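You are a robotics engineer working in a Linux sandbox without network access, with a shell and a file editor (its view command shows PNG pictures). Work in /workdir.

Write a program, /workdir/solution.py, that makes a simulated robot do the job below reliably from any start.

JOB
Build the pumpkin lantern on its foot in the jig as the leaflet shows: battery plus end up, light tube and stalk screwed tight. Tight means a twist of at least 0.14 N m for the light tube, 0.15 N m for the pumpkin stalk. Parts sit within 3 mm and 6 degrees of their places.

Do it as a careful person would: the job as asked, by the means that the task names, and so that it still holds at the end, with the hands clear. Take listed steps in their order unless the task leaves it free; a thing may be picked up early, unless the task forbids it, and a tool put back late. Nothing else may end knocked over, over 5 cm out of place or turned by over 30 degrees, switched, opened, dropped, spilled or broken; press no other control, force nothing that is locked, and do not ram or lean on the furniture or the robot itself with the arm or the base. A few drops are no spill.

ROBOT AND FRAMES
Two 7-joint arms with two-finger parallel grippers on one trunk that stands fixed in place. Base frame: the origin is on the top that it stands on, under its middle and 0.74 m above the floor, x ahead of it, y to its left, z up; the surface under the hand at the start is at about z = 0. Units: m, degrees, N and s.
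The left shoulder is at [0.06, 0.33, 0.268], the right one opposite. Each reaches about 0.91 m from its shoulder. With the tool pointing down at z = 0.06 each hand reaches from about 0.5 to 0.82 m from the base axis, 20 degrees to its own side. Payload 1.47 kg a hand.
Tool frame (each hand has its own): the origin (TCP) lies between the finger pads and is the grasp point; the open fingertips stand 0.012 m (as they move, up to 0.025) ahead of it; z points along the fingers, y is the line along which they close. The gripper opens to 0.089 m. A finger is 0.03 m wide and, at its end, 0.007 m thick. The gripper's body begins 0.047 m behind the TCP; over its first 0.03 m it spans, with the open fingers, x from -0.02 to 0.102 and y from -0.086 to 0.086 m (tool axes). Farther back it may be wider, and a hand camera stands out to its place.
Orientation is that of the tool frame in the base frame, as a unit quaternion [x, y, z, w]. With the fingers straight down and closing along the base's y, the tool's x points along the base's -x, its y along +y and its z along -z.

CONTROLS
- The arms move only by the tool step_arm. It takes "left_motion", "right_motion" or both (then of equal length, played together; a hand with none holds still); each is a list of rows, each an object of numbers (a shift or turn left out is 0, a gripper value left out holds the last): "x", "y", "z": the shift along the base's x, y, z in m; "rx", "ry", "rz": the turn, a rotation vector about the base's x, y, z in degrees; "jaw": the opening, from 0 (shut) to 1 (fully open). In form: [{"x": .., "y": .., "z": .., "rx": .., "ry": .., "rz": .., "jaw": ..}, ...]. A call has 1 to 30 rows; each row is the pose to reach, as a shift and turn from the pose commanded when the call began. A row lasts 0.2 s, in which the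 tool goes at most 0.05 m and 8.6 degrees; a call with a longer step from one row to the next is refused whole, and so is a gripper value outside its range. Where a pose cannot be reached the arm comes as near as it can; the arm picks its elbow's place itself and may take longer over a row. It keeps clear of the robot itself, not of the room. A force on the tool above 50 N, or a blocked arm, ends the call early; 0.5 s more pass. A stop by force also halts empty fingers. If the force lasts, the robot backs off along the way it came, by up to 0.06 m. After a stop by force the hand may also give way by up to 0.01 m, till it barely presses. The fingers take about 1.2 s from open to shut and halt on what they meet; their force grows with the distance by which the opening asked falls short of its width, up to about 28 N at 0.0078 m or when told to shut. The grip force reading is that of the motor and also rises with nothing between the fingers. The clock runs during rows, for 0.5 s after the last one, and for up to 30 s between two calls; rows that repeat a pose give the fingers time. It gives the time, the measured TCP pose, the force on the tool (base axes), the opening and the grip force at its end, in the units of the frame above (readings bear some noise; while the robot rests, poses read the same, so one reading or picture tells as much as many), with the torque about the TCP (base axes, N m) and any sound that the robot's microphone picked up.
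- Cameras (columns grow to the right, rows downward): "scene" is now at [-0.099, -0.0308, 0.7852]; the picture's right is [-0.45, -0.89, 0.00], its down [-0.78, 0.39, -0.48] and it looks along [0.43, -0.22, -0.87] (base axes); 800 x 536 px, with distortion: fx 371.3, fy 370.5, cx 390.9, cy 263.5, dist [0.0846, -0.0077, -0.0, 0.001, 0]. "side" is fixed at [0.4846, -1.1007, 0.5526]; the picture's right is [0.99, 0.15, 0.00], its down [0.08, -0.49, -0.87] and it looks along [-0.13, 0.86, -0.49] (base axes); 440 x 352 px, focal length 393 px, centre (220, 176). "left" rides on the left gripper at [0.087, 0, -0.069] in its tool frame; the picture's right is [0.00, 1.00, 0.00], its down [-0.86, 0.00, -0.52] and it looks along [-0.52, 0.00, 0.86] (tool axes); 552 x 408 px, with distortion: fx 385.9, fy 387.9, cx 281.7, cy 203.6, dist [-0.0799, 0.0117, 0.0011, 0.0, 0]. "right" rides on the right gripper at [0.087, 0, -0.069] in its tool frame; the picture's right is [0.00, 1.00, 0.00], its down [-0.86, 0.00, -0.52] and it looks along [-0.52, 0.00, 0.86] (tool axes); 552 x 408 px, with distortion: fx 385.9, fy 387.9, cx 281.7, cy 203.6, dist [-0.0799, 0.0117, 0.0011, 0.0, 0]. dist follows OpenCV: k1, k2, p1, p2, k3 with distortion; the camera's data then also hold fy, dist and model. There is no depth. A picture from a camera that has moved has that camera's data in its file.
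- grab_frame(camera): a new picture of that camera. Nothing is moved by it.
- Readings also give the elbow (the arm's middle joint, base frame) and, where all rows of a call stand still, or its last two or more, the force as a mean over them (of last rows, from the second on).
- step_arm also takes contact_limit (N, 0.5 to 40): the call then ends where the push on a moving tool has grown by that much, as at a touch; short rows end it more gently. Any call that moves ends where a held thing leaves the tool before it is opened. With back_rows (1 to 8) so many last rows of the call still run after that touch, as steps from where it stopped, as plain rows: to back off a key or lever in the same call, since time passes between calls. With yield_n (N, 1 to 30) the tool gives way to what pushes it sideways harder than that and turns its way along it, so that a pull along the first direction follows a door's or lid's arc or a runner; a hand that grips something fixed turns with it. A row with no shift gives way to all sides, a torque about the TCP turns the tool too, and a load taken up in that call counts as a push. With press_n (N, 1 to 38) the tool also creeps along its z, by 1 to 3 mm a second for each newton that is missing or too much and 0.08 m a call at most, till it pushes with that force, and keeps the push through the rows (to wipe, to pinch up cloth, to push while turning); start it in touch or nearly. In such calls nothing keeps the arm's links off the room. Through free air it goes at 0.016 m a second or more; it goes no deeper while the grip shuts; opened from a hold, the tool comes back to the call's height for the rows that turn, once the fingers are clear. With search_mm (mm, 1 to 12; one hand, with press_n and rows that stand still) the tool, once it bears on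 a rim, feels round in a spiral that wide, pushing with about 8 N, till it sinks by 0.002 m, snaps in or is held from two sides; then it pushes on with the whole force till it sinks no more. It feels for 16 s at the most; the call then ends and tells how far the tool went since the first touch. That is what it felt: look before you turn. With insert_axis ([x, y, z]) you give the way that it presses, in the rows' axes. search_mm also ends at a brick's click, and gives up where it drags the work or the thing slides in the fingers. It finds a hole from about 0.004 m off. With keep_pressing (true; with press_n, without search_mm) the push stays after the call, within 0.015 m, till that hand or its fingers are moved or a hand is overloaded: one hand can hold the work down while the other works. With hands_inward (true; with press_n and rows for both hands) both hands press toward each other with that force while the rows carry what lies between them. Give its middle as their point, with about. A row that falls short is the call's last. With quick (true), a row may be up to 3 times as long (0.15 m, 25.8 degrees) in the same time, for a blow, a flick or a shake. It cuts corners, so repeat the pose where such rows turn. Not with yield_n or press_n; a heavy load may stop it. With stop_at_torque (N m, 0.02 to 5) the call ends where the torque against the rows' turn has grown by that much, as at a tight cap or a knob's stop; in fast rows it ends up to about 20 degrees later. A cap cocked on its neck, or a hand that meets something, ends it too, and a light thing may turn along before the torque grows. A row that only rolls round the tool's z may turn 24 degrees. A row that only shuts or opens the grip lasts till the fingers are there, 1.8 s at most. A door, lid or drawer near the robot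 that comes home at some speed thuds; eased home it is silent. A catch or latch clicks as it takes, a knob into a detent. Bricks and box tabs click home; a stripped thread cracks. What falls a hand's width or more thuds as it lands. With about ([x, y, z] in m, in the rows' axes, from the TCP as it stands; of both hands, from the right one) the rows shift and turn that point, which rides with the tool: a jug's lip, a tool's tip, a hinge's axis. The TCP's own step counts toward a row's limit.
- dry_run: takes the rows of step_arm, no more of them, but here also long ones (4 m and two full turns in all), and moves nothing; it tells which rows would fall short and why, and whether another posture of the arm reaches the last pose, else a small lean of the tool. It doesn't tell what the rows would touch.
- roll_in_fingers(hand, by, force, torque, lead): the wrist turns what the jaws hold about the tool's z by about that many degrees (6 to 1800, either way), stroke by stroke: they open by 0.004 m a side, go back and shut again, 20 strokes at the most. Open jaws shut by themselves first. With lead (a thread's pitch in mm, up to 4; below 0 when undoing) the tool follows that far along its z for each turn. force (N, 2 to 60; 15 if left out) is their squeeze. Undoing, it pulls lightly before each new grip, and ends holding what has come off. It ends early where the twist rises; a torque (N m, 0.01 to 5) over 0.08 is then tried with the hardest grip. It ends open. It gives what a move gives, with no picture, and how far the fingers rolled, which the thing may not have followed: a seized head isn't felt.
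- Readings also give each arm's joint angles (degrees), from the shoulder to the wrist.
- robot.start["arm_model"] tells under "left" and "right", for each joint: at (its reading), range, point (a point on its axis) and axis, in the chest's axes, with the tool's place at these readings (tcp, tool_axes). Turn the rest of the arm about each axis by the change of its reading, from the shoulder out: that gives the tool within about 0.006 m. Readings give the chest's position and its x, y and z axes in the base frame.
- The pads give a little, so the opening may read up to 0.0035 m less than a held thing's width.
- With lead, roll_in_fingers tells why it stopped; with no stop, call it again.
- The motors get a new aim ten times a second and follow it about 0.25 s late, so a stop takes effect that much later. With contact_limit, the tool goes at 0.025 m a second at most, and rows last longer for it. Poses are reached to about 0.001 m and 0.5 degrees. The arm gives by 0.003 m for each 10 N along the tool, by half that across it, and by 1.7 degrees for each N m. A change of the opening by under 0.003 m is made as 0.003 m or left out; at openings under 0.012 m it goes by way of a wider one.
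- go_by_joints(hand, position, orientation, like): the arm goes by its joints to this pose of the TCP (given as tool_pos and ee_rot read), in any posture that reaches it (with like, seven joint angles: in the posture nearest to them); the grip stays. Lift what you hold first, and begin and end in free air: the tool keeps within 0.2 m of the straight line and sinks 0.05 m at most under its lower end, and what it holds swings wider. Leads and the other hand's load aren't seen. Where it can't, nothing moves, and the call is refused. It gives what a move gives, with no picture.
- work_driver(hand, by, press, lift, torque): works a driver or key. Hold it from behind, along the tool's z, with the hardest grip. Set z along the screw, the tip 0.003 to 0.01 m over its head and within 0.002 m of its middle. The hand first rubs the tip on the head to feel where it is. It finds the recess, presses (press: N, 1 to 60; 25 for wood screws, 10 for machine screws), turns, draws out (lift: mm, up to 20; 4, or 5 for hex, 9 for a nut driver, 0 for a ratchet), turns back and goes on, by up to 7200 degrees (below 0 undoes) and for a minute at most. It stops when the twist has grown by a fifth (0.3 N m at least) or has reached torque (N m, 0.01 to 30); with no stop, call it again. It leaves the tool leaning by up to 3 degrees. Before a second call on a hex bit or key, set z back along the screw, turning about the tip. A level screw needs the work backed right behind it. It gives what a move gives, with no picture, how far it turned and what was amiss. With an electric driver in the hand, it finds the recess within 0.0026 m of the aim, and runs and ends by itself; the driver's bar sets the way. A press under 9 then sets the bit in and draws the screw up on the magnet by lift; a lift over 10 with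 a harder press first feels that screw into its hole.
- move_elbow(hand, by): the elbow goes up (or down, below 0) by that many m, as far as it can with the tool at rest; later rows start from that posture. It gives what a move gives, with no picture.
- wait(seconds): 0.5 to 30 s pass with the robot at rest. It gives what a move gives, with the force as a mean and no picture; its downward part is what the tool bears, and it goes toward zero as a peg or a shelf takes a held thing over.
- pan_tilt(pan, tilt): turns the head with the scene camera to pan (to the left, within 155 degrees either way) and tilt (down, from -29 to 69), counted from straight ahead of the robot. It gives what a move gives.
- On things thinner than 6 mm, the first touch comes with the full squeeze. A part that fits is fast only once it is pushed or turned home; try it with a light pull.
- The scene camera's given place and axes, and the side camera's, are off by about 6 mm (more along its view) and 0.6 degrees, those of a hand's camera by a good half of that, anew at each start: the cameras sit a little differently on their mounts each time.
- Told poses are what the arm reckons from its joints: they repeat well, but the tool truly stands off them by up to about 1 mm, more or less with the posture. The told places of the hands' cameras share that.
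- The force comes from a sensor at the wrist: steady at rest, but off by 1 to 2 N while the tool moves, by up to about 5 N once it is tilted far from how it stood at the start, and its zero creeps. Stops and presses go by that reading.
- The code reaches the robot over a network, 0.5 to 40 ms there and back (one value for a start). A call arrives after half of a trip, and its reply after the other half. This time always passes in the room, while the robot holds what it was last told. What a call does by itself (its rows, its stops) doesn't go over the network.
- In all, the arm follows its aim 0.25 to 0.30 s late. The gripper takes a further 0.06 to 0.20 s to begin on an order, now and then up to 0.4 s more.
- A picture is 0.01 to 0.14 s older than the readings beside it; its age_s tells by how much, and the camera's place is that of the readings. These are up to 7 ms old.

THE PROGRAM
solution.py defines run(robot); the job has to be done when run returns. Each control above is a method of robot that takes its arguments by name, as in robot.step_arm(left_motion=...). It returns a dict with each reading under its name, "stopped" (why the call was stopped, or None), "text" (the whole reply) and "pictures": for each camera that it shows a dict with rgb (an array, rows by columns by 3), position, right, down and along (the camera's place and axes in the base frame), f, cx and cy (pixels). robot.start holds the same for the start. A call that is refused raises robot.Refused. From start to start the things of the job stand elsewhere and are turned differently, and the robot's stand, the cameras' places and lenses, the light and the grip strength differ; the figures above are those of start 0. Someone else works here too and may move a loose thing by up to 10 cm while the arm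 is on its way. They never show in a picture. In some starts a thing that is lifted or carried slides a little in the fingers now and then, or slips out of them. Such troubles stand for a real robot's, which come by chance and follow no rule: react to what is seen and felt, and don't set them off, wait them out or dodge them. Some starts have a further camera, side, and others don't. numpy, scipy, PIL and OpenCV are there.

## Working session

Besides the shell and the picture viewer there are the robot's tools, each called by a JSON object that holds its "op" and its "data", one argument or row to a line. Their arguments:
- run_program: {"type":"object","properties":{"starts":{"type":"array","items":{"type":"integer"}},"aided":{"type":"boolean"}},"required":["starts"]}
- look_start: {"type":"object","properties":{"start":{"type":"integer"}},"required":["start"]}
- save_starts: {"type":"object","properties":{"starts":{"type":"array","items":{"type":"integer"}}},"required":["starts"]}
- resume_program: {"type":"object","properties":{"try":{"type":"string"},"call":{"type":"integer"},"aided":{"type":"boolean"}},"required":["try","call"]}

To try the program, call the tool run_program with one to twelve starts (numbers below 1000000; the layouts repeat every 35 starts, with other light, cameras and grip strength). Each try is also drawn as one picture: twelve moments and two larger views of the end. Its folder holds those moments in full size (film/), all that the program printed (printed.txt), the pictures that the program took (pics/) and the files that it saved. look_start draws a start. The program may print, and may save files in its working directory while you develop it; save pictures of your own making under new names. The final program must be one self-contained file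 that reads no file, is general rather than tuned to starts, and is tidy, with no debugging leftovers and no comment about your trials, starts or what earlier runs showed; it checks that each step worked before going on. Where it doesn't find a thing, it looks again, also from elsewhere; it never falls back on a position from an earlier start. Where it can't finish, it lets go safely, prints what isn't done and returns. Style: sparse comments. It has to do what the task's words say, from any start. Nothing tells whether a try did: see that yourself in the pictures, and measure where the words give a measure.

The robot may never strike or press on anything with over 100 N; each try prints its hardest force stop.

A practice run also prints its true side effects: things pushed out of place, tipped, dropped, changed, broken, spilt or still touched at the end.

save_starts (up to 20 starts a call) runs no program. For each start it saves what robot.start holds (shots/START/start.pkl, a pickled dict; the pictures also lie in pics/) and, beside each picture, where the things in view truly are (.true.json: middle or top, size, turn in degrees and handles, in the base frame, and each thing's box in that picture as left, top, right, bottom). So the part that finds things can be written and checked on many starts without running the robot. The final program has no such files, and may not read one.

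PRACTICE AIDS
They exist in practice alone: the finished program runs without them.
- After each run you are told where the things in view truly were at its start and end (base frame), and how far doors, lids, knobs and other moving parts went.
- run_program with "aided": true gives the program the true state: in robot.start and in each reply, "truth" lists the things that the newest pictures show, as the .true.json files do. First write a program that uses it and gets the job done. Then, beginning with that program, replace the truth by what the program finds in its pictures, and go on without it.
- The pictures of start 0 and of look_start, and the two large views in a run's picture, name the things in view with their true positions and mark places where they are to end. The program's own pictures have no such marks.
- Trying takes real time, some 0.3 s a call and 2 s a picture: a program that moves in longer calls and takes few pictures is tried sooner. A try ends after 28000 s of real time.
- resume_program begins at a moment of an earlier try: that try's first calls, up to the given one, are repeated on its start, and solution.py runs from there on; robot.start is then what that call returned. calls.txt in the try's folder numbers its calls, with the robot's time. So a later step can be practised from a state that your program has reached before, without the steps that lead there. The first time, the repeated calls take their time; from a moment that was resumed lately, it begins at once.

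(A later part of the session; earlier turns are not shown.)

{"op": "run_program", "data": {
  "starts": [3048,3049,3050,3051,3052,3053,3054,3055]
}}

```text
start 3048: the program ran to its end; ended at 1484 s after 980 calls; force stops 0; side effects: none; picture: runs/074_start3048/film.png
truly, at the start (base frame, m): battery middle [0.406, -0.057, 0.025], turned 105.0 degrees; pumpkin lobe middle [0.429, -0.284, 0.019], turned -84.0 degrees; pumpkin lobe middle [0.337, -0.071, 0.019], turned -175.0 degrees; pumpkin lobe middle [0.483, -0.116, 0.019], turned -47.0 degrees; pumpkin lobe middle [0.785, -0.39, 0.019], turned 146.0 degrees; pumpkin lobe middle [0.488, -0.461, 0.019], turned -46.0 degrees; pumpkin lobe middle [0.503, -0.213, 0.019], turned -41.0 degrees; pumpkin crown middle [0.137, -0.229, 0.012], turned 132.0 degrees; pumpkin leaf middle [0.56, -0.441, 0.004], turned -42.0 degrees; light tube middle [0.34, -0.366, 0.016], turned -141.0 degrees; pumpkin stalk middle [0.618, -0.311, 0.016], turned -88.0 degrees; lantern leaflet middle [0.592, 0.043, 0.133], turned -46.0 degrees; lantern foot middle [0.375, -0.191, 0.016], turned -45.0 degrees
truly, at the end (base frame, m): battery middle [0.375, -0.191, 0.029], turned 84.0 degrees; pumpkin lobe middle [0.429, -0.284, 0.019], turned -84.0 degrees; pumpkin lobe middle [0.337, -0.071, 0.019], turned -175.0 degrees; pumpkin lobe middle [0.483, -0.116, 0.019], turned -47.0 degrees; pumpkin lobe middle [0.785, -0.39, 0.019], turned 146.0 degrees; pumpkin lobe middle [0.488, -0.461, 0.019], turned -46.0 degrees; pumpkin lobe middle [0.503, -0.213, 0.019], turned -41.0 degrees; pumpkin crown middle [0.137, -0.229, 0.012], turned 132.0 degrees; pumpkin leaf middle [0.56, -0.441, 0.004], turned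 -42.0 degrees; light tube middle [0.238, 0.153, 0.067], turned -66.0 degrees; pumpkin stalk middle [0.618, -0.311, 0.016], turned -88.0 degrees; lantern leaflet middle [0.592, 0.043, 0.133], turned -46.0 degrees
add: not in its place: battery
add: no loose battery was found
add: no loose battery was found
add: no loose battery was found
add: no loose battery was found
add: no loose battery was found
add: no loose battery was found
add: no loose battery was found
add: the light tube met something above its place
add: the light tube met something above its place
add: the light tube met something above its place
add: the light tube is not where it was
add: the light tube met something above its place
add: the light tube met something above its place
add: the light tube met something above its place
add: the light tube met something above its place
add: the light tube met something above its place
add: the light tube met something above its place
add: the light tube met something above its place
add: the light tube met something above its place
add: the light tube met something above its place
add: the light tube met something above its place
add: the light tube met something above its place
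add: the light tube met something above its place
add: the light tube met something above its place
add: the light tube met something above its place
add: the light tube met something above its place
add: the light tube met something above its place
Not done: the light tube is not on; the lobe is not on; the crown is not on; the leaf is not on; the stalk is not on; the leaf is not set straight

start 3049: the program ran to its end; ended at 1011 s after 529 calls; force stops 0; side effects: none; picture: runs/074_start3049/film.png
truly, at the start (base frame, m): battery middle [0.359, 0.215, 0.025], turned 6.0 degrees; pumpkin lobe middle [0.192, 0.048, 0.019], turned -19.0 degrees; pumpkin lobe middle [0.141, 0.166, 0.019], turned 11.0 degrees; pumpkin lobe middle [0.472, -0.256, 0.019], turned -75.0 degrees; pumpkin lobe middle [0.289, -0.082, 0.019], turned -19.0 degrees; pumpkin lobe middle [0.198, -0.261, 0.019], turned 68.0 degrees; pumpkin lobe middle [0.384, -0.094, 0.019], turned -80.0 degrees; pumpkin crown middle [0.492, 0.124, 0.012], turned 125.0 degrees; pumpkin leaf middle [0.394, -0.459, 0.004], turned 25.0 degrees; light tube middle [0.398, -0.574, 0.016], turned -49.0 degrees; pumpkin stalk middle [0.22, -0.485, 0.016], turned 54.0 degrees; lantern leaflet middle [0.653, -0.193, 0.133], turned -87.0 degrees; lantern foot middle [0.33, -0.2, 0.016], turned -90.0 degrees
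truly, at the end (base frame, m): battery middle [0.33, -0.2, 0.029], turned -77.0 degrees; pumpkin lobe middle [0.289, -0.221, 0.06], turned -152.0 degrees; pumpkin lobe middle [0.291, -0.176, 0.06], turned 148.0 degrees; pumpkin lobe middle [0.371, -0.178, 0.06], turned 28.0 degrees; pumpkin lobe middle [0.332, -0.154, 0.06], turned 88.0 degrees; pumpkin lobe middle [0.329, -0.246, 0.06], turned -92.0 degrees; pumpkin lobe middle [0.369, -0.224, 0.06], turned -32.0 degrees; pumpkin crown middle [0.33, -0.2, 0.119], turned 93.0 degrees; pumpkin leaf middle [0.33, -0.22, 0.135], turned -91.0 degrees; light tube middle [0.33, -0.2, 0.085], turned 88.0 degrees; pumpkin stalk middle [0.33, -0.2, 0.155], turned 37.0 degrees; lantern foot middle [0.33, -0.2, 0.016], turned -92.0 degrees
The lantern is built.

start 3050: the program ran to its end; ended at 1039 s after 546 calls; force stops 0; side effects: none; picture: runs/074_start3050/film.png
truly, at the start (base frame, m): battery middle [0.375, -0.058, 0.025], turned -169.0 degrees; pumpkin lobe middle [0.204, 0.12, 0.019], turned -123.0 degrees; pumpkin lobe middle [0.215, -0.213, 0.019], turned 136.0 degrees; pumpkin lobe middle [0.27, 0.059, 0.019], turned -35.0 degrees; pumpkin lobe middle [0.727, -0.429, 0.019], turned 40.0 degrees; pumpkin lobe middle [0.443, -0.288, 0.019], turned -91.0 degrees; pumpkin lobe middle [0.322, -0.409, 0.019], turned 135.0 degrees; pumpkin crown middle [0.055, -0.116, 0.012], turned -169.0 degrees; pumpkin leaf middle [0.559, -0.152, 0.004], turned -140.0 degrees; light tube middle [0.205, -0.303, 0.016], turned 68.0 degrees; pumpkin stalk middle [0.458, -0.074, 0.016], turned 86.0 degrees; lantern foot middle [0.375, -0.191, 0.016], turned -45.0 degrees; lantern leaflet middle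 [0.634, 0.002, 0.133], turned -42.0 degrees
truly, at the end (base frame, m): battery middle [0.375, -0.191, 0.029], turned -178.0 degrees; pumpkin lobe middle [0.406, -0.225, 0.06], turned -47.0 degrees; pumpkin lobe middle [0.42, -0.18, 0.06], turned 13.0 degrees; pumpkin lobe middle [0.343, -0.158, 0.06], turned 133.0 degrees; pumpkin lobe middle [0.361, -0.235, 0.06], turned -107.0 degrees; pumpkin lobe middle [0.388, -0.147, 0.06], turned 73.0 degrees; pumpkin lobe middle [0.33, -0.201, 0.06], turned -167.0 degrees; pumpkin crown middle [0.375, -0.191, 0.119], turned -128.0 degrees; pumpkin leaf middle [0.389, -0.205, 0.135], turned -46.0 degrees; light tube middle [0.375, -0.191, 0.085], turned 0.0 degrees; pumpkin stalk middle [0.375, -0.191, 0.155], turned -7.0 degrees
add: the light tube slipped out of the right hand
The lantern is built.

start 3051: the program ran to its end; ended at 954 s after 480 calls; force stops 0; side effects: none; picture: runs/074_start3051/film.png
truly, at the start (base frame, m): battery middle [0.349, -0.062, 0.025], turned -6.0 degrees; pumpkin lobe middle [0.075, -0.078, 0.019], turned 60.0 degrees; pumpkin lobe middle [0.16, -0.183, 0.019], turned 107.0 degrees; pumpkin lobe middle [0.316, 0.01, 0.037], turned 138.0 degrees; pumpkin lobe middle [0.233, -0.273, 0.019], turned -138.0 degrees; pumpkin lobe middle [0.559, -0.189, 0.019], turned -141.0 degrees; pumpkin lobe middle [0.599, -0.526, 0.019], turned -140.0 degrees; pumpkin crown middle [0.205, 0.165, 0.012], turned 137.0 degrees; pumpkin leaf middle [0.543, -0.424, 0.004], turned -20.0 degrees; light tube middle [0.397, -0.344, 0.016], turned -50.0 degrees; pumpkin stalk middle [0.707, -0.406, 0.016], turned -151.0 degrees; lantern leaflet middle [0.555, 0.095,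 0.133], turned -49.0 degrees; lantern foot middle [0.375, -0.191, 0.016], turned -45.0 degrees
truly, at the end (base frame, m): battery middle [0.375, -0.191, 0.029], turned -37.0 degrees; pumpkin lobe middle [0.361, -0.235, 0.06], turned -107.0 degrees; pumpkin lobe middle [0.406, -0.224, 0.06], turned -46.0 degrees; pumpkin lobe middle [0.343, -0.157, 0.06], turned 133.0 degrees; pumpkin lobe middle [0.388, -0.147, 0.06], turned 73.0 degrees; pumpkin lobe middle [0.419, -0.18, 0.06], turned 13.0 degrees; pumpkin lobe middle [0.33, -0.201, 0.06], turned -167.0 degrees; pumpkin crown middle [0.374, -0.191, 0.119], turned 40.0 degrees; pumpkin leaf middle [0.389, -0.205, 0.135], turned -46.0 degrees; light tube middle [0.375, -0.191, 0.085], turned 164.0 degrees; pumpkin stalk middle [0.375, -0.191, 0.155], turned 133.0 degrees; lantern leaflet middle [0.555, 0.095, 0.133], turned -49.0 degrees
The lantern is built.

start 3052: the program ran to its end; ended at 1004 s after 530 calls; force stops 0; side effects: none; picture: runs/074_start3052/film.png
truly, at the start (base frame, m): battery middle [0.437, 0.063, 0.025], turned -143.0 degrees; pumpkin lobe middle [0.168, 0.191, 0.019], turned -20.0 degrees; pumpkin lobe middle [0.229, 0.237, 0.019], turned 25.0 degrees; pumpkin lobe middle [0.509, 0.436, 0.019], turned -167.0 degrees; pumpkin lobe middle [0.044, 0.121, 0.019], turned -75.0 degrees; pumpkin lobe middle [0.326, -0.028, 0.019], turned -53.0 degrees; pumpkin lobe middle [0.367, 0.196, 0.019], turned 34.0 degrees; pumpkin crown middle [0.69, 0.325, 0.012], turned -64.0 degrees; pumpkin leaf middle [0.039, -0.147, 0.004], turned 68.0 degrees; light tube middle [0.261, 0.001, 0.016], turned -163.0 degrees; pumpkin stalk middle [0.103, -0.051, 0.016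], turned 25.0 degrees; lantern leaflet middle [0.6, -0.043, 0.133], turned -132.0 degrees; lantern foot middle [0.304, 0.12, 0.016], turned -135.0 degrees
truly, at the end (base frame, m): battery middle [0.304, 0.121, 0.029], turned -179.0 degrees; pumpkin lobe middle [0.26, 0.134, 0.06], turned 163.0 degrees; pumpkin lobe middle [0.337, 0.152, 0.06], turned 43.0 degrees; pumpkin lobe middle [0.314, 0.075, 0.06], turned -77.0 degrees; pumpkin lobe middle [0.294, 0.165, 0.06], turned 103.0 degrees; pumpkin lobe middle [0.27, 0.089, 0.06], turned -137.0 degrees; pumpkin lobe middle [0.348, 0.107, 0.06], turned -17.0 degrees; pumpkin crown middle [0.303, 0.12, 0.119], turned -152.0 degrees; pumpkin leaf middle [0.289, 0.106, 0.135], turned -137.0 degrees; light tube middle [0.304, 0.12, 0.085], turned 37.0 degrees; pumpkin stalk middle [0.304, 0.12, 0.155], turned -6.0 degrees; lantern leaflet middle [0.6, -0.043, 0.133], turned -132.0 degrees
The lantern is built.

start 3053: the program ran to its end; ended at 968 s after 514 calls; force stops 0; side effects: none; picture: runs/074_start3053/film.png
truly, at the start (base frame, m): battery middle [0.286, 0.245, 0.025], turned -129.0 degrees; pumpkin lobe middle [0.487, 0.132, 0.019], turned -127.0 degrees; pumpkin lobe middle [0.661, 0.306, 0.019], turned 63.0 degrees; pumpkin lobe middle [0.407, 0.461, 0.019], turned 78.0 degrees; pumpkin lobe middle [0.094, 0.118, 0.019], turned 20.0 degrees; pumpkin lobe middle [0.242, 0.074, 0.037], turned 23.0 degrees; pumpkin lobe middle [0.109, -0.136, 0.019], turned 45.0 degrees; pumpkin crown middle [0.737, 0.472, 0.012], turned 80.0 degrees; pumpkin leaf middle [0.31, -0.19, 0.004], turned 157.0 degrees; light tube middle [0.202, 0.256, 0.016], turned 52.0 degrees;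 pumpkin stalk middle [0.196, 0.171, 0.016], turned -69.0 degrees; lantern leaflet middle [0.672, 0.033, 0.133], turned -133.0 degrees; lantern foot middle [0.375, 0.191, 0.016], turned -135.0 degrees
truly, at the end (base frame, m): battery middle [0.375, 0.191, 0.029], turned -141.0 degrees; pumpkin lobe middle [0.385, 0.146, 0.06], turned -77.0 degrees; pumpkin lobe middle [0.341, 0.159, 0.06], turned -136.0 degrees; pumpkin lobe middle [0.419, 0.178, 0.06], turned -17.0 degrees; pumpkin lobe middle [0.408, 0.223, 0.06], turned 43.0 degrees; pumpkin lobe middle [0.364, 0.236, 0.06], turned 103.0 degrees; pumpkin lobe middle [0.33, 0.205, 0.06], turned 164.0 degrees; pumpkin crown middle [0.375, 0.191, 0.119], turned 134.0 degrees; pumpkin leaf middle [0.361, 0.176, 0.135], turned -136.0 degrees; light tube middle [0.375, 0.191, 0.085], turned 140.0 degrees; pumpkin stalk middle [0.375, 0.191, 0.155], turned -145.0 degrees
add: the leaf slipped out of the right hand
The lantern is built.

start 3054: the program ran to its end; ended at 1019 s after 515 calls; force stops 0; side effects: none; picture: runs/074_start3054/film.png
truly, at the start (base frame, m): battery middle [0.527, -0.077, 0.025], turned 141.0 degrees; pumpkin lobe middle [0.158, 0.184, 0.019], turned -152.0 degrees; pumpkin lobe middle [0.54, -0.214, 0.02], turned 8.0 degrees; pumpkin lobe middle [0.121, -0.034, 0.019], turned 16.0 degrees; pumpkin lobe middle [0.501, -0.481, 0.019], turned -160.0 degrees; pumpkin lobe middle [0.483, -0.343, 0.019], turned 39.0 degrees; pumpkin lobe middle [0.297, -0.305, 0.019], turned -85.0 degrees; pumpkin crown middle [0.431, -0.088, 0.012], turned 103.0 degrees; pumpkin leaf middle [0.196, -0.227, 0.004], turned -179.0 degrees; light tube middle [0.188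, -0.118, 0.016], turned -97.0 degrees; pumpkin stalk middle [0.401, -0.322, 0.016], turned 27.0 degrees; lantern leaflet middle [0.664, -0.168, 0.133], turned -90.0 degrees; lantern foot middle [0.33, -0.2, 0.016], turned -90.0 degrees
truly, at the end (base frame, m): battery middle [0.33, -0.2, 0.029], turned 110.0 degrees; pumpkin lobe middle [0.328, -0.246, 0.06], turned -92.0 degrees; pumpkin lobe middle [0.369, -0.224, 0.06], turned -31.0 degrees; pumpkin lobe middle [0.291, -0.175, 0.06], turned 148.0 degrees; pumpkin lobe middle [0.289, -0.222, 0.06], turned -152.0 degrees; pumpkin lobe middle [0.331, -0.154, 0.06], turned 88.0 degrees; pumpkin lobe middle [0.37, -0.178, 0.06], turned 29.0 degrees; pumpkin crown middle [0.33, -0.2, 0.119], turned 97.0 degrees; pumpkin leaf middle [0.33, -0.221, 0.135], turned -91.0 degrees; light tube middle [0.33, -0.2, 0.085], turned 58.0 degrees; pumpkin stalk middle [0.33, -0.2, 0.155], turned 9.0 degrees; lantern foot middle [0.33, -0.2, 0.016], turned -92.0 degrees
The lantern is built.

start 3055: the program ran to its end; ended at 1060 s after 535 calls; force stops 0; side effects: none; picture: runs/074_start3055/film.png
truly, at the start (base frame, m): battery middle [0.525, 0.162, 0.025], turned 149.0 degrees; pumpkin lobe middle [0.277, 0.412, 0.019], turned 8.0 degrees; pumpkin lobe middle [0.394, 0.288, 0.019], turned 91.0 degrees; pumpkin lobe middle [0.587, 0.181, 0.019], turned -19.0 degrees; pumpkin lobe middle [0.291, 0.096, 0.019], turned 179.0 degrees; pumpkin lobe middle [0.223, 0.274, 0.019], turned -76.0 degrees; pumpkin lobe middle [0.267, 0.13, 0.025], turned 104.0 degrees; pumpkin crown middle [0.715, 0.303, 0.012], turned -1.0 degrees; pumpkin leaf middle [0.125, -0.098, 0.004], turned 98.0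 degrees; light tube middle [0.093, 0.07, 0.016], turned 54.0 degrees; pumpkin stalk middle [0.27, -0.07, 0.016], turned -129.0 degrees; lantern foot middle [0.375, 0.191, 0.016], turned -135.0 degrees; lantern leaflet middle [0.571, -0.06, 0.133], turned -134.0 degrees
truly, at the end (base frame, m): battery middle [0.374, 0.191, 0.029], turned 120.0 degrees; pumpkin lobe middle [0.385, 0.146, 0.06], turned -77.0 degrees; pumpkin lobe middle [0.408, 0.223, 0.06], turned 43.0 degrees; pumpkin lobe middle [0.419, 0.178, 0.06], turned -17.0 degrees; pumpkin lobe middle [0.341, 0.16, 0.06], turned -137.0 degrees; pumpkin lobe middle [0.364, 0.236, 0.06], turned 103.0 degrees; pumpkin lobe middle [0.33, 0.205, 0.06], turned 163.0 degrees; pumpkin crown middle [0.375, 0.192, 0.119], turned -100.0 degrees; pumpkin leaf middle [0.36, 0.177, 0.135], turned -137.0 degrees; light tube middle [0.375, 0.191, 0.085], turned 107.0 degrees; pumpkin stalk middle [0.375, 0.191, 0.155], turned 129.0 degrees; lantern leaflet middle [0.571, -0.06, 0.133], turned -134.0 degrees
add: the lobe is not where it was
add: no way was found to grip the lobe
The lantern is built.
```

```bash
cd /workdir; ls runs | tail -30; ls runs/074_start3048; cut -c1-220 runs/074_start3048/printed.txt | head -80
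```

```text
066_start3029
067_start3029
068_start3029
069_start3029
070_start3021
071_start3021
072_start3032
072_start3033
072_start3034
072_start3035
072_start3036
072_start3037
072_start3038
072_start3039
073_start3040
073_start3041
073_start3042
073_start3043
073_start3044
073_start3045
073_start3046
073_start3047
074_start3048
074_start3049
074_start3050
074_start3051
074_start3052
074_start3053
074_start3054
074_start3055
calls.txt
film
film.png
pics
printed.txt
solution.py
add: not in its place: battery
add: no loose battery was found
add: no loose battery was found
add: no loose battery was found
add: no loose battery was found
add: no loose battery was found
add: no loose battery was found
add: no loose battery was found
add: the light tube met something above its place
add: the light tube met something above its place
add: the light tube met something above its place
add: the light tube is not where it was
add: the light tube met something above its place
add: the light tube met something above its place
add: the light tube met something above its place
add: the light tube met something above its place
add: the light tube met something above its place
add: the light tube met something above its place
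add: the light tube met something above its place
add: the light tube met something above its place
add: the light tube met something above its place
add: the light tube met something above its place
add: the light tube met something above its place
add: the light tube met something above its place
add: the light tube met something above its place
add: the light tube met something above its place
add: the light tube met something above its place
add: the light tube met something above its place
Not done: the light tube is not on; the lobe is not on; the crown is not on; the leaf is not on; the stalk is not on; the leaf is not set straight
```

```bash
cd /workdir; wc -l dev/*.py solution.py; cat dev/i_job.py
```

```text
   134 dev/a_geom.py
   276 dev/b_arm.py
    16 dev/build.py
   122 dev/c_fit.py
   232 dev/d_see.py
     9 dev/data.py
    55 dev/dbg_tail.py
     9 dev/devkit.py
    32 dev/drive.py
   311 dev/e_parts.py
     9 dev/ed.py
    20 dev/ex.py
   207 dev/f_rig.py
    50 dev/fit_fingers.py
    58 dev/fit_lobe.py
    61 dev/fit_parts.py
    44 dev/fit_rest.py
   320 dev/g_scene.py
   581 dev/h_hands.py
   357 dev/i_job.py
     5 dev/last.py
    11 dev/mont.py
    51 dev/off.py
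    46 dev/stress.py
    14 dev/t_cal.py
    57 dev/t_chain.py
    32 dev/t_col.py
    28 dev/t_cover.py
    20 dev/t_det.py
    18 dev/t_dim.py
    39 dev/t_expo.py
    19 dev/t_fp.py
    26 dev/t_ho.py
    13 dev/t_ik.py
    17 dev/t_kin.py
    19 dev/t_lf.py
    19 dev/t_ov.py
    27 dev/t_ov2.py
    15 dev/t_plan.py
    12 dev/t_scene.py
     6 dev/truth.py
    15 dev/v_dist.py
     8 dev/v_last.py
    17 dev/v_log.py
    14 dev/v_miss.py
    10 dev/v_parts.py
    14 dev/v_post.py
    11 dev/v_tmp.py
    13 dev/v_tmp2.py
    46 dev/world.py
  2472 solution.py
  6017 total
from h_hands import *
#<<<


# ---------------------------------------------------------------- the lantern

ORDER = (BATTERY, TUBE, LOBE, CROWN, LEAF, STALK)
# The height of each part's origin over the foot's underside where it meets a rim, and where it sits.
MEETS = {BATTERY: 0.032, TUBE: 0.032, LOBE: 0.074, CROWN: 0.152, LEAF: 0.152, STALK: 0.152}
SITS = {BATTERY: 0.004, TUBE: 0.0185, LOBE: 0.06, CROWN: 0.107, LEAF: 0.1313, STALK: 0.1393}
# Pitch and length of each thread in mm, and the twist to tighten it with in N m.
THREADS = {TUBE: (2.0, 6.0, 0.21), STALK: (1.25, 7.1, 0.22)}
# The last twist in N m, how often it is to be felt, and the step in degrees by which it is reached.
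FIRM = {TUBE: (0.26, 1, 0.6), STALK: (0.24, 3, 2.5)}
# The stalk takes the leaf along, so the leaf is put on this many degrees ahead and set straight at the end.
LEAF_LEAD = 27
BLADE = [Grasp([31, 0, -4], -EZ, side * EX, 32) for side in (1, -1)]


class Job(Hands):
    """Puts the parts on the foot in the leaflet's order."""

    ready, finished, unsure = False, False, None

    def placed(self, kind):
        return [t for t in self.things if t.kind is kind and t.placed]

    def due(self):
        return [kind for kind in ORDER if len(self.placed(kind)) < kind.count]

    def places(self, hand, kind, flipped=False):
        """The poses in which the next part of this kind may sit."""
        foot = self.foot[hand] @ flat(0, 0, 0, SITS[kind])
        if kind is not LOBE:
            return [foot @ flat(0, 0, a) for a in ([LEAF_LEAD] if kind is LEAF else range(0, 360, 30))]
        slots = [foot @ flat(0, 0, a) @ frame(SLOT_RADIUS * EX, turn(EX, 180 * flipped)) for a in range(0, 360, 60)]
        return [T for T in slots if all(gap(T, t.pose)[0] > 0.015 for t in self.placed(LOBE))]

    def hover(self, hand):
        """Carries the part to free air over a place for it, and gives that place."""
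        thing = self.held[hand]
        self.make_room(hand, self.foot[hand][:3, 3])
        near = self.space(hand, self.width(hand) + 0.006, None, ("foot", "wood"), margin=-0.001, floor=0.01)
        places = self.places(hand, thing.kind, thing.pose[2, 2] > 0)
        # Slots beside a loose lobe are filled last, to leave room for gripping it.
        crowding = [sum(40 * max(0.17 - np.linalg.norm((t.centre() - T[:3, 3])[:2]), 0) for t in self.loose(LOBE)) for T in places]
        for _, i, q in self.ranked(hand, np.array(places) @ inv(thing.pose), near, crowding)[:30]:
            out = self.way_out(hand, places[i] @ inv(thing.pose), q, near, self.space(hand), [EZ])
            if out and self.travel(hand, *out):
                return places[i]
        raise Trouble(f"the {thing.kind.name} cannot be brought to its place")

    def bring(self, hand):
        """Lowers the part to just over its place, and gives that place."""
        thing = self.held[hand]
        kind, place, assumed = thing.kind, self.hover(hand), thing.pose
        self.examine(hand)
        if not serves(thing):
            raise Trouble(f"the {kind.name} has slid in the {hand} hand")
        if gap(assumed, thing.pose)[0] > 0.006:
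            place = self.hover(hand)
        held = self.tool(hand) @ thing.pose
        if kind not in (LOBE, LEAF):
            place = place @ flat(0, 0, bearing(place[:3, :3].T @ held[:3, 0]))
        goal = place @ inv(thing.pose)
        self.line(hand, shifted(goal, (held[2, 3] - place[2, 3]) * EZ))
        if self.line(hand, shifted(goal, (MEETS[kind] - SITS[kind] + 0.006) * EZ), 0.005, contact_limit=5)["stopped"]:
            self.say(hand, "early", place)  # DBG
            raise Trouble(f"the {kind.name} met something above its place")
        return place

    def insert(self, hand, place):
        """Lowers the part till it sits or meets its thread, and feels for the way where it bears on a rim."""
        kind = self.held[hand].kind
        goal = shifted(place @ inv(self.held[hand].pose), THREADS.get(kind, (0, 0))[1] / 1000 * EZ)
        rim = MEETS[kind] - SITS[kind]
        for k in range(9 if kind is LOBE else 4):
            if k > 1 and kind is LOBE and self.tool(hand)[2, 3] - goal[2, 3] > rim / 2:
                aside = 0.001 * np.sqrt(k - 1) * heading(137.5 * k)
                self.line(hand, shifted(goal, aside + (rim + 0.002) * EZ), 0.003)
            elif k % 2 and kind is not LOBE:
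                self.call("step_arm", **{hand + "_motion": [{"z": 0}] * 5}, press_n=8, search_mm=3 + k, insert_axis=[0, 0, -1])
                self.say(hand, "felt", place)  # DBG
            deep = frame([*self.tool(hand)[:2, 3], goal[2, 3] - 0.008], goal[:3, :3])
            reply = self.line(hand, deep, 0.004, contact_limit=10 if kind is LOBE and k < 2 else 7)
            self.say(hand, "down", place)  # DBG
            self.call("wait", seconds=0.5)
            self.say(hand, "rest", place)  # DBG
            short = self.tool(hand)[2, 3] - goal[2, 3]
            if not reply["stopped"] and self.force(hand)[2] < 3:
                raise Trouble(f"the {kind.name} met nothing at its place")
            if short < (0.002 if kind is STALK and k == 0 else 0.003) or kind is TUBE and k == 1 and short < rim:
                return
        raise Trouble(f"the {kind.name} does not go into its place")

    def say(self, hand, what, place=None):  # DBG
        base = self.foot[hand] if place is None else place  # DBG
        p = (inv(base) @ self.tool(hand) @ (self.held[hand].pose if self.held[hand] else np.eye(4)))[:3, 3]  # DBG
        extra = [l[:110] for l in self.state["text"].split("\n") if not l.startswith(("left", "right", "chest", "head", "t:", "stopped", "truth"))]  # DBG
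        log(what, hand, p * 1000, "F", self.force(hand), "M", np.array(self.state[hand + "_moment"]), self.width(hand), bool(self.state["stopped"]), extra)  # DBG

    def roll(self, hand, kind, degrees, firmness=1.0):
        """Turns a threaded part by up to so many degrees, below 0 to undo it; gives why it stopped before."""
        pitch, _, torque = THREADS[kind]
        sense, left = int(np.sign(degrees)), abs(degrees)
        while left > 30:
            reply = self.call("roll_in_fingers", hand=hand, by=sense * min(1800, left), force=20,
                              torque=firmness * torque, lead=sense * pitch)
            self.say(hand, "roll")  # DBG
            if reply["stopped"]:
                return reply["stopped"]
            left -= max(abs(reply["fingers rolled"]), 180)
        return ""

    def tighten(self, hand, thing):
        """Gives a part its last degrees slowly, since a fast stop springs back; tells whether it is tight."""
        def spin(degrees, rows):
            self.call("step_arm", **{hand + "_motion": [{"rz": degrees * min(k / (rows - 2), 1)} for k in range(1, rows + 1)]})
            return self.state[hand + "_moment"][2]

        firm, times, step = FIRM[thing.kind]
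        self.jaw(hand, thing.grasp.width + 0.014)
        wrist = np.degrees(self.joints(hand)[6]) * self.arms[hand].spin[6] @ self.arms[hand].rest[:3, 2]
        zero, twists = spin(np.clip(wrist - 70, 0, 100), 14), []
        self.jaw(hand, 0)
        while len(twists) * step < 85 and sum(t > firm for t in twists) < times:
            twists.append(spin(-step, 3) - zero)
            log("tighten", twists[-1], 0, self.yaws(len(twists) - 1))  # DBG
        self.jaw(hand, thing.grasp.width + 0.012)
        return max(twists) > THREADS[thing.kind][2] - 0.04

    def yaws(self, k=0):  # DBG
        if k % 5: return ""  # DBG
        truth = self.robot.grab_frame(camera="scene").get("truth") if "truth" in self.robot.start else None  # DBG
        return {t["name"][-5:]: t["yaw"] for t in truth or [] if t["name"][-4:] in ("leaf", "foot", "tube", "talk", "rown")}  # DBG

    def feel_top(self, hand, top):
        """By how much the shut fingertips find the top of the lantern higher than this point."""
        R = self.tool(hand)[:3, :3]
        goal = frame(top + finger_reach(0) * EZ, axes(-EZ, R[:, 0]))
        self.line(hand, shifted(self.tool(hand), (goal[2, 3] + 0.016 - self.tool(hand)[2, 3]) * EZ), 0.015)
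        self.jaw(hand, 0)
        self.line(hand, shifted(goal, -0.005 * EZ), 0.004, contact_limit=3)
        return self.tool(hand)[2, 3] - goal[2, 3]

    def screw(self, hand, place):
        """Screws the part tight and feels that it is down; else takes it off again."""
        thing = self.held[hand]
        kind, here = thing.kind, self.tool(hand)
        pitch, length, _ = THREADS[kind]
        degrees = 360 * int(length / pitch + 3)
        start = here @ thing.pose
        coaxial = frame([*start[:2, 3], start[2, 3] + thing.grasp.pose[2, 3]], axes(-EZ, here[:3, 0]))
        self.held[hand] = None
        if gap(here, coaxial)[0] > 0.002 or gap(here, coaxial)[1] > 2:
            log("recentre", gap(here, coaxial))  # DBG
            self.jaw(hand, thing.grasp.width + 0.008)
            self.line(hand, coaxial, 0.002)
        thing.pose, thing.placed = place, True
        self.things.append(thing)
        self.unsure = f"the {kind.name} is caught on its thread"
        tight = "rose to the torque" in self.roll(hand, kind, degrees) and self.tighten(hand, thing)
        grip = self.tool(hand)
        proud = self.feel_top(hand, apply(place, kind.shape.vertices[:, 2].max() * EZ))
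        log("proud", proud * 1000, tight)  # DBG
        self.line(hand, shifted(self.tool(hand), 0.01 * EZ))
        if tight and abs(proud) < 0.0025:
            self.unsure = None
            return
        if proud > -0.004:
            self.jaw(hand, thing.grasp.width + 0.012)
            self.line(hand, grip, 0.005, contact_limit=6)
            if "come off" not in self.roll(hand, kind, -degrees - 720, 2.0):
                raise Trouble(self.unsure)
            thing.pose, thing.placed, self.held[hand] = inv(coaxial) @ start, False, thing
        self.things.remove(thing)
        self.unsure = None
        raise Trouble(f"the {kind.name} did not screw down")

    def review(self, hand):
        """Looks at the lantern, and strikes off the parts that do not show in their places."""
        parts = [t for t in self.things if t.placed]
        top = apply(self.foot[hand], 0.6 * max(SITS[t.kind] for t in parts) * EZ)
        tree = {t: cKDTree(np.vstack([apply(u.pose, u.kind.points) for u in parts if u is not t] + [self.solids["foot"]])) for t in parts}
        out, doubtful = bearing(top - self.arms[hand].shoulder), [t for t in parts if t.kind not in THREADS]
        for azimuth in (0, 120, 240):
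            pic = self.view(hand, top, [(d, out + azimuth + a, s, abs(a) / 60 + abs(s - 20) / 20 + 5 * d)
                                        for d in (0.26, 0.32) for a in range(-180, 180, 30) for s in (12, 20, 30)])
            if pic is None:
                break
            shares = {t: self.showing(pic, t, tree[t]) for t in doubtful}
            log("yaws", [(t["name"][-5:], t["yaw"]) for t in self.truth or [] if t["name"][-4:] in ("leaf", "foot", "tube")], round(bearing(self.foot[hand][:3, 0]), 1))  # DBG
            log("review", [(t.kind.name, round(float(s), 2)) for t, s in shares.items()])  # DBG
            doubtful = [t for t in doubtful if shares[t] < 0.6]
            if not doubtful:
                return
        if pic:
            self.things = [t for t in self.things if t not in doubtful]
            raise Trouble("not in its place: " + ", ".join(t.kind.name for t in doubtful))

    @staticmethod
    def showing(pic, thing, others):
        """The share of a part's visible surface that has its colour; 1 if it is covered."""
        kind = thing.kind
        points, normals = apply(thing.pose, kind.points), kind.normals @ thing.pose[:3, :3].T
        toward, px = unit(pic.pose[:3, 3] - points), pic.project(points)
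        sight = points + np.arange(0.002, 0.12, 0.003)[:, None, None] * toward
        clear = (((normals * toward).sum(1) > 0.25) & (others.query(sight, distance_upper_bound=0.005)[0].min(0) > 0.0035)
                 & pic.inside(px) & (sample(pic.hidden, px) == 0))
        right = np.concatenate([sample(soft(pic, name), px)[which & clear] for name, which in kind.colours(kind.points)])
        return right.mean() if len(right) > 8 else 1.0

    @staticmethod
    def sighted(kind, pics, place):
        """The part as the pictures show it near this place, where a leaf may point any way."""
        if kind is LEAF:
            poses = [place @ flat(0, 0, a) for a in range(0, 360, 2)]
            blades = np.array([apply(T, kind.points[kind.points[:, 0] > 0.018]) for T in poses])
            place = poses[sum(sample(soft(pic, "lime"), pic.project(blades)).sum(1) for pic in pics).argmax()]
        return fit(kind, pics, place, place, np.array([0.002, 0.002, 0.002, 0.03, 0.03, 0.1 if kind.symmetry else 1e-4]))

    def fell_in(self, kind, spot):
        """Looks whether a part that was lost at this spot has dropped into its place, and gives the hand that saw it there."""
        hand = self.by_shoulder(spot)[0]
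        top = apply(self.foot[hand], (SITS[kind] + 0.03 * (kind is BATTERY)) * EZ)
        if kind in THREADS or kind is not self.due()[0] or np.linalg.norm((spot - top)[:2]) > 0.08:
            return None
        pics = [self.inspect(hand, top, bearing(top - spot))]
        pics.append(self.inspect(hand, top, bearing(pics[0].pose[:3, 2])))
        for place in self.places(hand, kind)[:6 if kind is LOBE else 1]:
            seen = self.sighted(kind, pics, place)
            log("fell", kind.name, f"q{seen.quality:.2f} s{seen.shown:.2f}", (seen.pose - place)[:3, 3] * 1000, angle(seen.pose[:3, 2], EZ), self.versus(seen))  # DBG
            if seen.quality > 0.55 and seen.shown > 0.25 and gap(seen.pose, place)[0] < 0.003 and angle(seen.pose[:3, 2], EZ) < 4:
                seen.placed = True
                self.things = [t for t in self.things if t.kind is not kind or np.linalg.norm(t.centre() - seen.centre()) > 0.03]
                self.things.append(seen)
                self.lost = None
                return hand
        return None

    def leaf_yaw(self, hand):
        """Looks at the leaf, and gives the degrees by which it points off the foot's x axis."""
        leaf, = self.placed(LEAF)
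        place = self.foot[hand] @ flat(0, 0, 0, SITS[LEAF])
        for k in range(5):
            pic = self.view(hand, apply(leaf.pose, 0.02 * EX), [
                (d, bearing(leaf.pose[:3, 0]) + a, s, abs(abs(a) - 180) / 90 + s / 20 + 10 * d + self.rng.uniform(0, k))
                for d in (0.2, 0.25, 0.31) for a in range(-180, 180, 30) for s in (8, 18, 30)])
            if pic:
                self.screen(pic, [t for t in self.things if t.kind is not STALK])
                seen = self.sighted(LEAF, [pic], place)
                yaw = bearing(place[:3, :3].T @ seen.pose[:3, 0])
                log("leaf", f"q{seen.quality:.2f} s{seen.shown:.2f} yaw {yaw:.1f}", (seen.pose - place)[:3, 3] * 1000, self.yaws(), round(bearing(self.foot[hand][:3, 0]), 1))  # DBG
                if seen.quality > 0.4:
                    leaf.pose = place @ flat(0, 0, yaw)
                    return yaw
        raise Trouble("the leaf is not seen on the lantern")

    def grip_blade(self, hand, leaf):
        tools = [leaf.pose @ grasp.pose for grasp in BLADE]
        self.jaw(hand, 0.046)
        near = self.space(hand, 0.046, None, self.placed(LEAF) + self.placed(STALK), margin=0.0, floor=0.01)
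        for _, i, q in self.ranked(hand, tools, near)[:10]:
            out = self.way_out(hand, tools[i], q, near, self.space(hand), [EZ])
            if out and self.travel(hand, *out):
                self.close_in(hand, tools[i], 4)
                return self.grip(hand, BLADE[i])
        raise Trouble(f"the {hand} hand cannot get to the leaf")

    def turn_leaf(self, hand, wanted):
        """Turns the leaf by its blade to point so many degrees off the foot's x axis, and gives what it shows then.

        Under the stalk it is only turned clockwise, which cannot undo a thread."""
        leaf, = self.placed(LEAF)
        self.make_room(hand, leaf.centre())
        for _ in range(7):
            yaw = self.leaf_yaw(hand)
            by = float(np.clip(wrap(wanted - yaw), -45, 45))
            if abs(by) < 2.5 or by > 0 and self.placed(STALK):
                return yaw
            self.grip_blade(hand, leaf)
            rows = int(abs(by) / 3) + 1
            self.call("step_arm", **{hand + "_motion": [{"rz": by * min((k + 1) / rows, 1)} for k in range(rows + 2)]},
                      about=(leaf.pose - self.tool(hand))[:3, 3].tolist(), contact_limit=7)
            self.say(hand, "turned")  # DBG
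            self.jaw(hand, 0.046)
            leaf.pose = leaf.pose @ flat(0, 0, by)
            self.withdraw(hand, self.placed(LEAF) + self.placed(STALK), back=False)
        raise Trouble("the leaf does not turn")

    def lead_leaf(self, hand):
        if not self.attempt(self.turn_leaf, hand, LEAF_LEAD):
            self.recover()

    def finish(self):
        hand = self.by_distance(self.foot["left"][:3, 3])[self.failures % 2]
        yaw = self.turn_leaf(hand, 0.5)
        self.review(hand)
        self.finished, self.unsure = True, f"the leaf points {yaw:.0f} degrees off" if abs(yaw) > 6 else None

    def add(self, kind):
        hand = self.lost and self.fell_in(*self.lost)
        if not hand:
            hand = self.fetch(kind)
            if kind is STALK and self.failures:
                self.lead_leaf(OTHER[hand])
            place = self.bring(hand)
            self.insert(hand, place)
            if kind in THREADS:
                self.screw(hand, place)
            else:
                thing = self.let_go(hand, 0.006)
                thing.pose, thing.placed = place, True
            self.withdraw(hand, self.placed(kind), back=False)
        if kind is LEAF:
            self.lead_leaf(hand)
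        if kind is TUBE:
            self.remeasure_foot()
        elif kind not in self.due() and kind is not STALK:
            self.review(hand)

    def recover(self):
        """Brings both hands back into free air."""
        for hand in sorted(HANDS, key=lambda h: self.held[h] is not None):
            if not self.held[hand] and self.state[hand + "_gripper_force"] > 5:
                self.jaw(hand, self.width(hand) + 0.012)
            if self.held[hand]:
                self.held[hand].misses += 1
            self.withdraw(hand, back=not self.held[hand])

    def prepare(self):
        self.settle()
        self.survey(lambda: all(sum(t.quality > k.least + 0.15 for t in self.loose(k)) >= k.count for k in KINDS), (5, 22))
        self.floor, self.ready = 0.075, True

    def build(self):
        while not self.finished and not self.unsure and self.failures < 20:
            left = sum(not t.placed for t in self.things)  # DBG
            log("=== add", [k.name for k in self.due()[:1]], left)  # DBG
            self.snapshot(None, None, True)  # DBG
            step = [self.prepare] if not self.ready else [self.add, self.due()[0]] if self.due() else [self.finish]
            if self.attempt(*step):
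                self.failures = 0
            else:
                self.failures += 1
                self.attempt(self.recover)
        for hand in HANDS:
            if self.held[hand]:
                self.attempt(self.put_down, hand)
            self.attempt(self.step_aside, hand, self.foot.get(hand, frame(0.35 * EX))[:3, 3])
        undone = [self.unsure] * bool(self.unsure) + [f"the {kind.name} is not on" for kind in self.due()]
        undone += ["the leaf is not set straight"] * (not self.finished)
        print("Not done: " + "; ".join(undone) if undone else "The lantern is built.")


def run(robot):
    Job(robot).build()
```

View /workdir/runs/074_start3048/film.png

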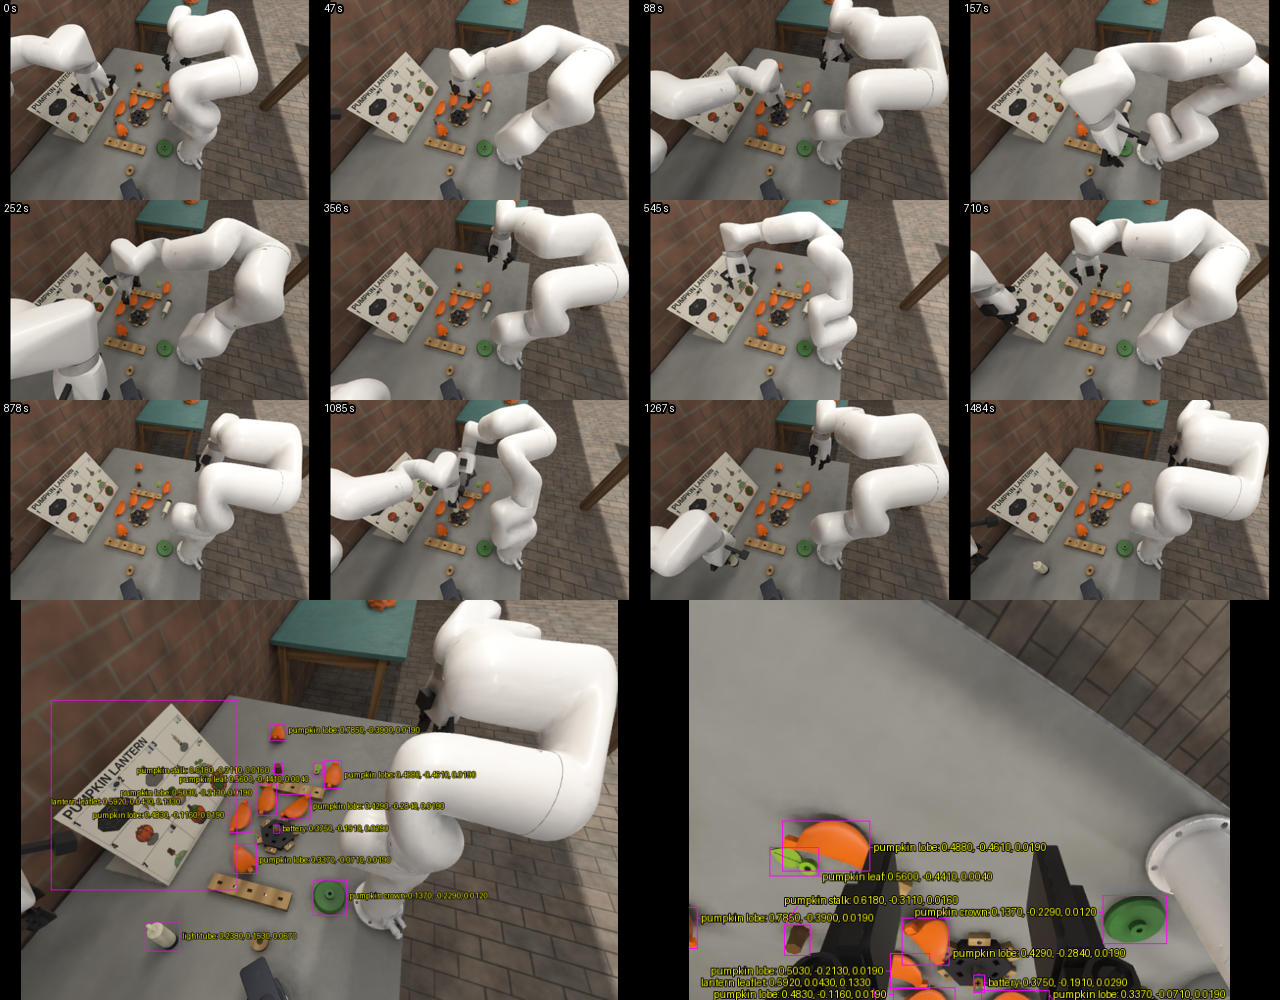

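```bash
cd /workdir; cut -c1-140 runs/074_start3048/calls.txt | head -120; ls runs/074_start3048/pics | grep png | head -60
```

```text
1 0.1 s grab_frame
2 1.2 s wait
3 1.2 s grab_frame
4 2.3 s wait
5 2.3 s grab_frame
6 5.9 s go_by_joints
7 7.1 s go_by_joints
8 8.2 s wait
9 8.2 s grab_frame
10 9.9 s go_by_joints
11 11.0 s wait
12 11.0 s grab_frame
13 16.5 s go_by_joints
14 17.5 s wait
15 17.5 s grab_frame
16 20.0 s go_by_joints
17 21.1 s wait
18 21.1 s grab_frame
19 23.7 s go_by_joints
20 24.7 s wait
21 24.7 s grab_frame
22 28.4 s go_by_joints
23 30.7 s go_by_joints
24 31.7 s wait
25 31.7 s grab_frame
26 32.9 s go_by_joints
27 34.0 s wait
28 34.0 s grab_frame
29 39.5 s go_by_joints
30 40.5 s wait
31 40.6 s grab_frame
32 43.1 s go_by_joints
33 44.1 s wait
34 44.2 s grab_frame
35 46.7 s go_by_joints
36 47.8 s wait
37 47.8 s grab_frame
38 51.0 s go_by_joints
39 52.0 s wait
40 52.0 s grab_frame
41 55.0 s go_by_joints
42 56.0 s wait
43 56.0 s grab_frame
44 60.1 s go_by_joints
45 61.2 s wait
46 61.2 s grab_frame
47 67.3 s go_by_joints
48 70.2 s go_by_joints
49 71.3 s wait
50 71.3 s grab_frame
51 75.6 s step_arm
52 77.7 s go_by_joints
53 78.7 s step_arm
54 79.7 s wait
55 79.7 s grab_frame
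56 82.2 s step_arm
57 83.8 s step_arm
58 85.2 s step_arm
59 87.0 s step_arm
60 88.3 s go_by_joints
61 89.3 s wait
62 89.3 s grab_frame
63 90.2 s step_arm
64 92.6 s step_arm
65 94.0 s step_arm
66 95.1 s wait
67 110.1 s step_arm
68 111.3 s step_arm
69 112.3 s wait
70 113.5 s step_arm
71 114.7 s step_arm
72 116.5 s go_by_joints
73 117.5 s wait
74 117.5 s grab_frame
75 120.2 s go_by_joints
76 121.2 s wait
77 121.2 s grab_frame
78 125.0 s go_by_joints
79 126.0 s wait
80 126.0 s grab_frame
81 128.3 s go_by_joints
82 129.3 s wait
83 129.3 s grab_frame
84 131.4 s go_by_joints
85 132.4 s wait
86 132.4 s grab_frame
87 136.9 s go_by_joints
88 138.0 s wait
89 138.0 s grab_frame
90 140.4 s go_by_joints
91 142.9 s go_by_joints
92 144.0 s wait
93 144.0 s grab_frame
94 148.7 s go_by_joints
95 149.7 s wait
96 149.8 s grab_frame
97 152.7 s go_by_joints
98 153.7 s wait
99 153.7 s grab_frame
100 156.8 s go_by_joints
101 157.8 s wait
102 157.8 s grab_frame
103 160.7 s go_by_joints
104 161.7 s wait
105 161.7 s grab_frame
106 164.7 s go_by_joints
107 165.8 s wait
108 165.8 s grab_frame
109 167.9 s go_by_joints
110 168.9 s wait
111 169.0 s grab_frame
112 172.9 s go_by_joints
113 173.9 s wait
114 173.9 s grab_frame
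115 177.8 s go_by_joints
116 178.8 s wait
117 178.8 s grab_frame
118 182.6 s go_by_joints
119 183.6 s wait
120 183.7 s grab_frame
000_left.png
000_right.png
000_scene.png
000_side.png
001_scene.png
003_left.png
005_right.png
010_left.png
014_left.png
018_left.png
021_left.png
025_left.png
030_right.png
033_right.png
037_right.png
040_right.png
044_right.png
048_right.png
051_right.png
055_right.png
060_left.png
066_left.png
075_left.png
090_left.png
093_left.png
097_left.png
1000_left.png
1007_left.png
100_left.png
1012_left.png
1021_right.png
1024_left.png
1032_right.png
1035_left.png
104_left.png
107_left.png
112_right.png
116_right.png
119_right.png
123_right.png
126_right.png
130_right.png
133_right.png
136_right.png
140_right.png
143_right.png
147_right.png
151_right.png
156_left.png
160_right.png
164_right.png
167_right.png
171_right.png
176_right.png
180_right.png
184_right.png
187_left.png
190_left.png
194_right.png
197_right.png
```

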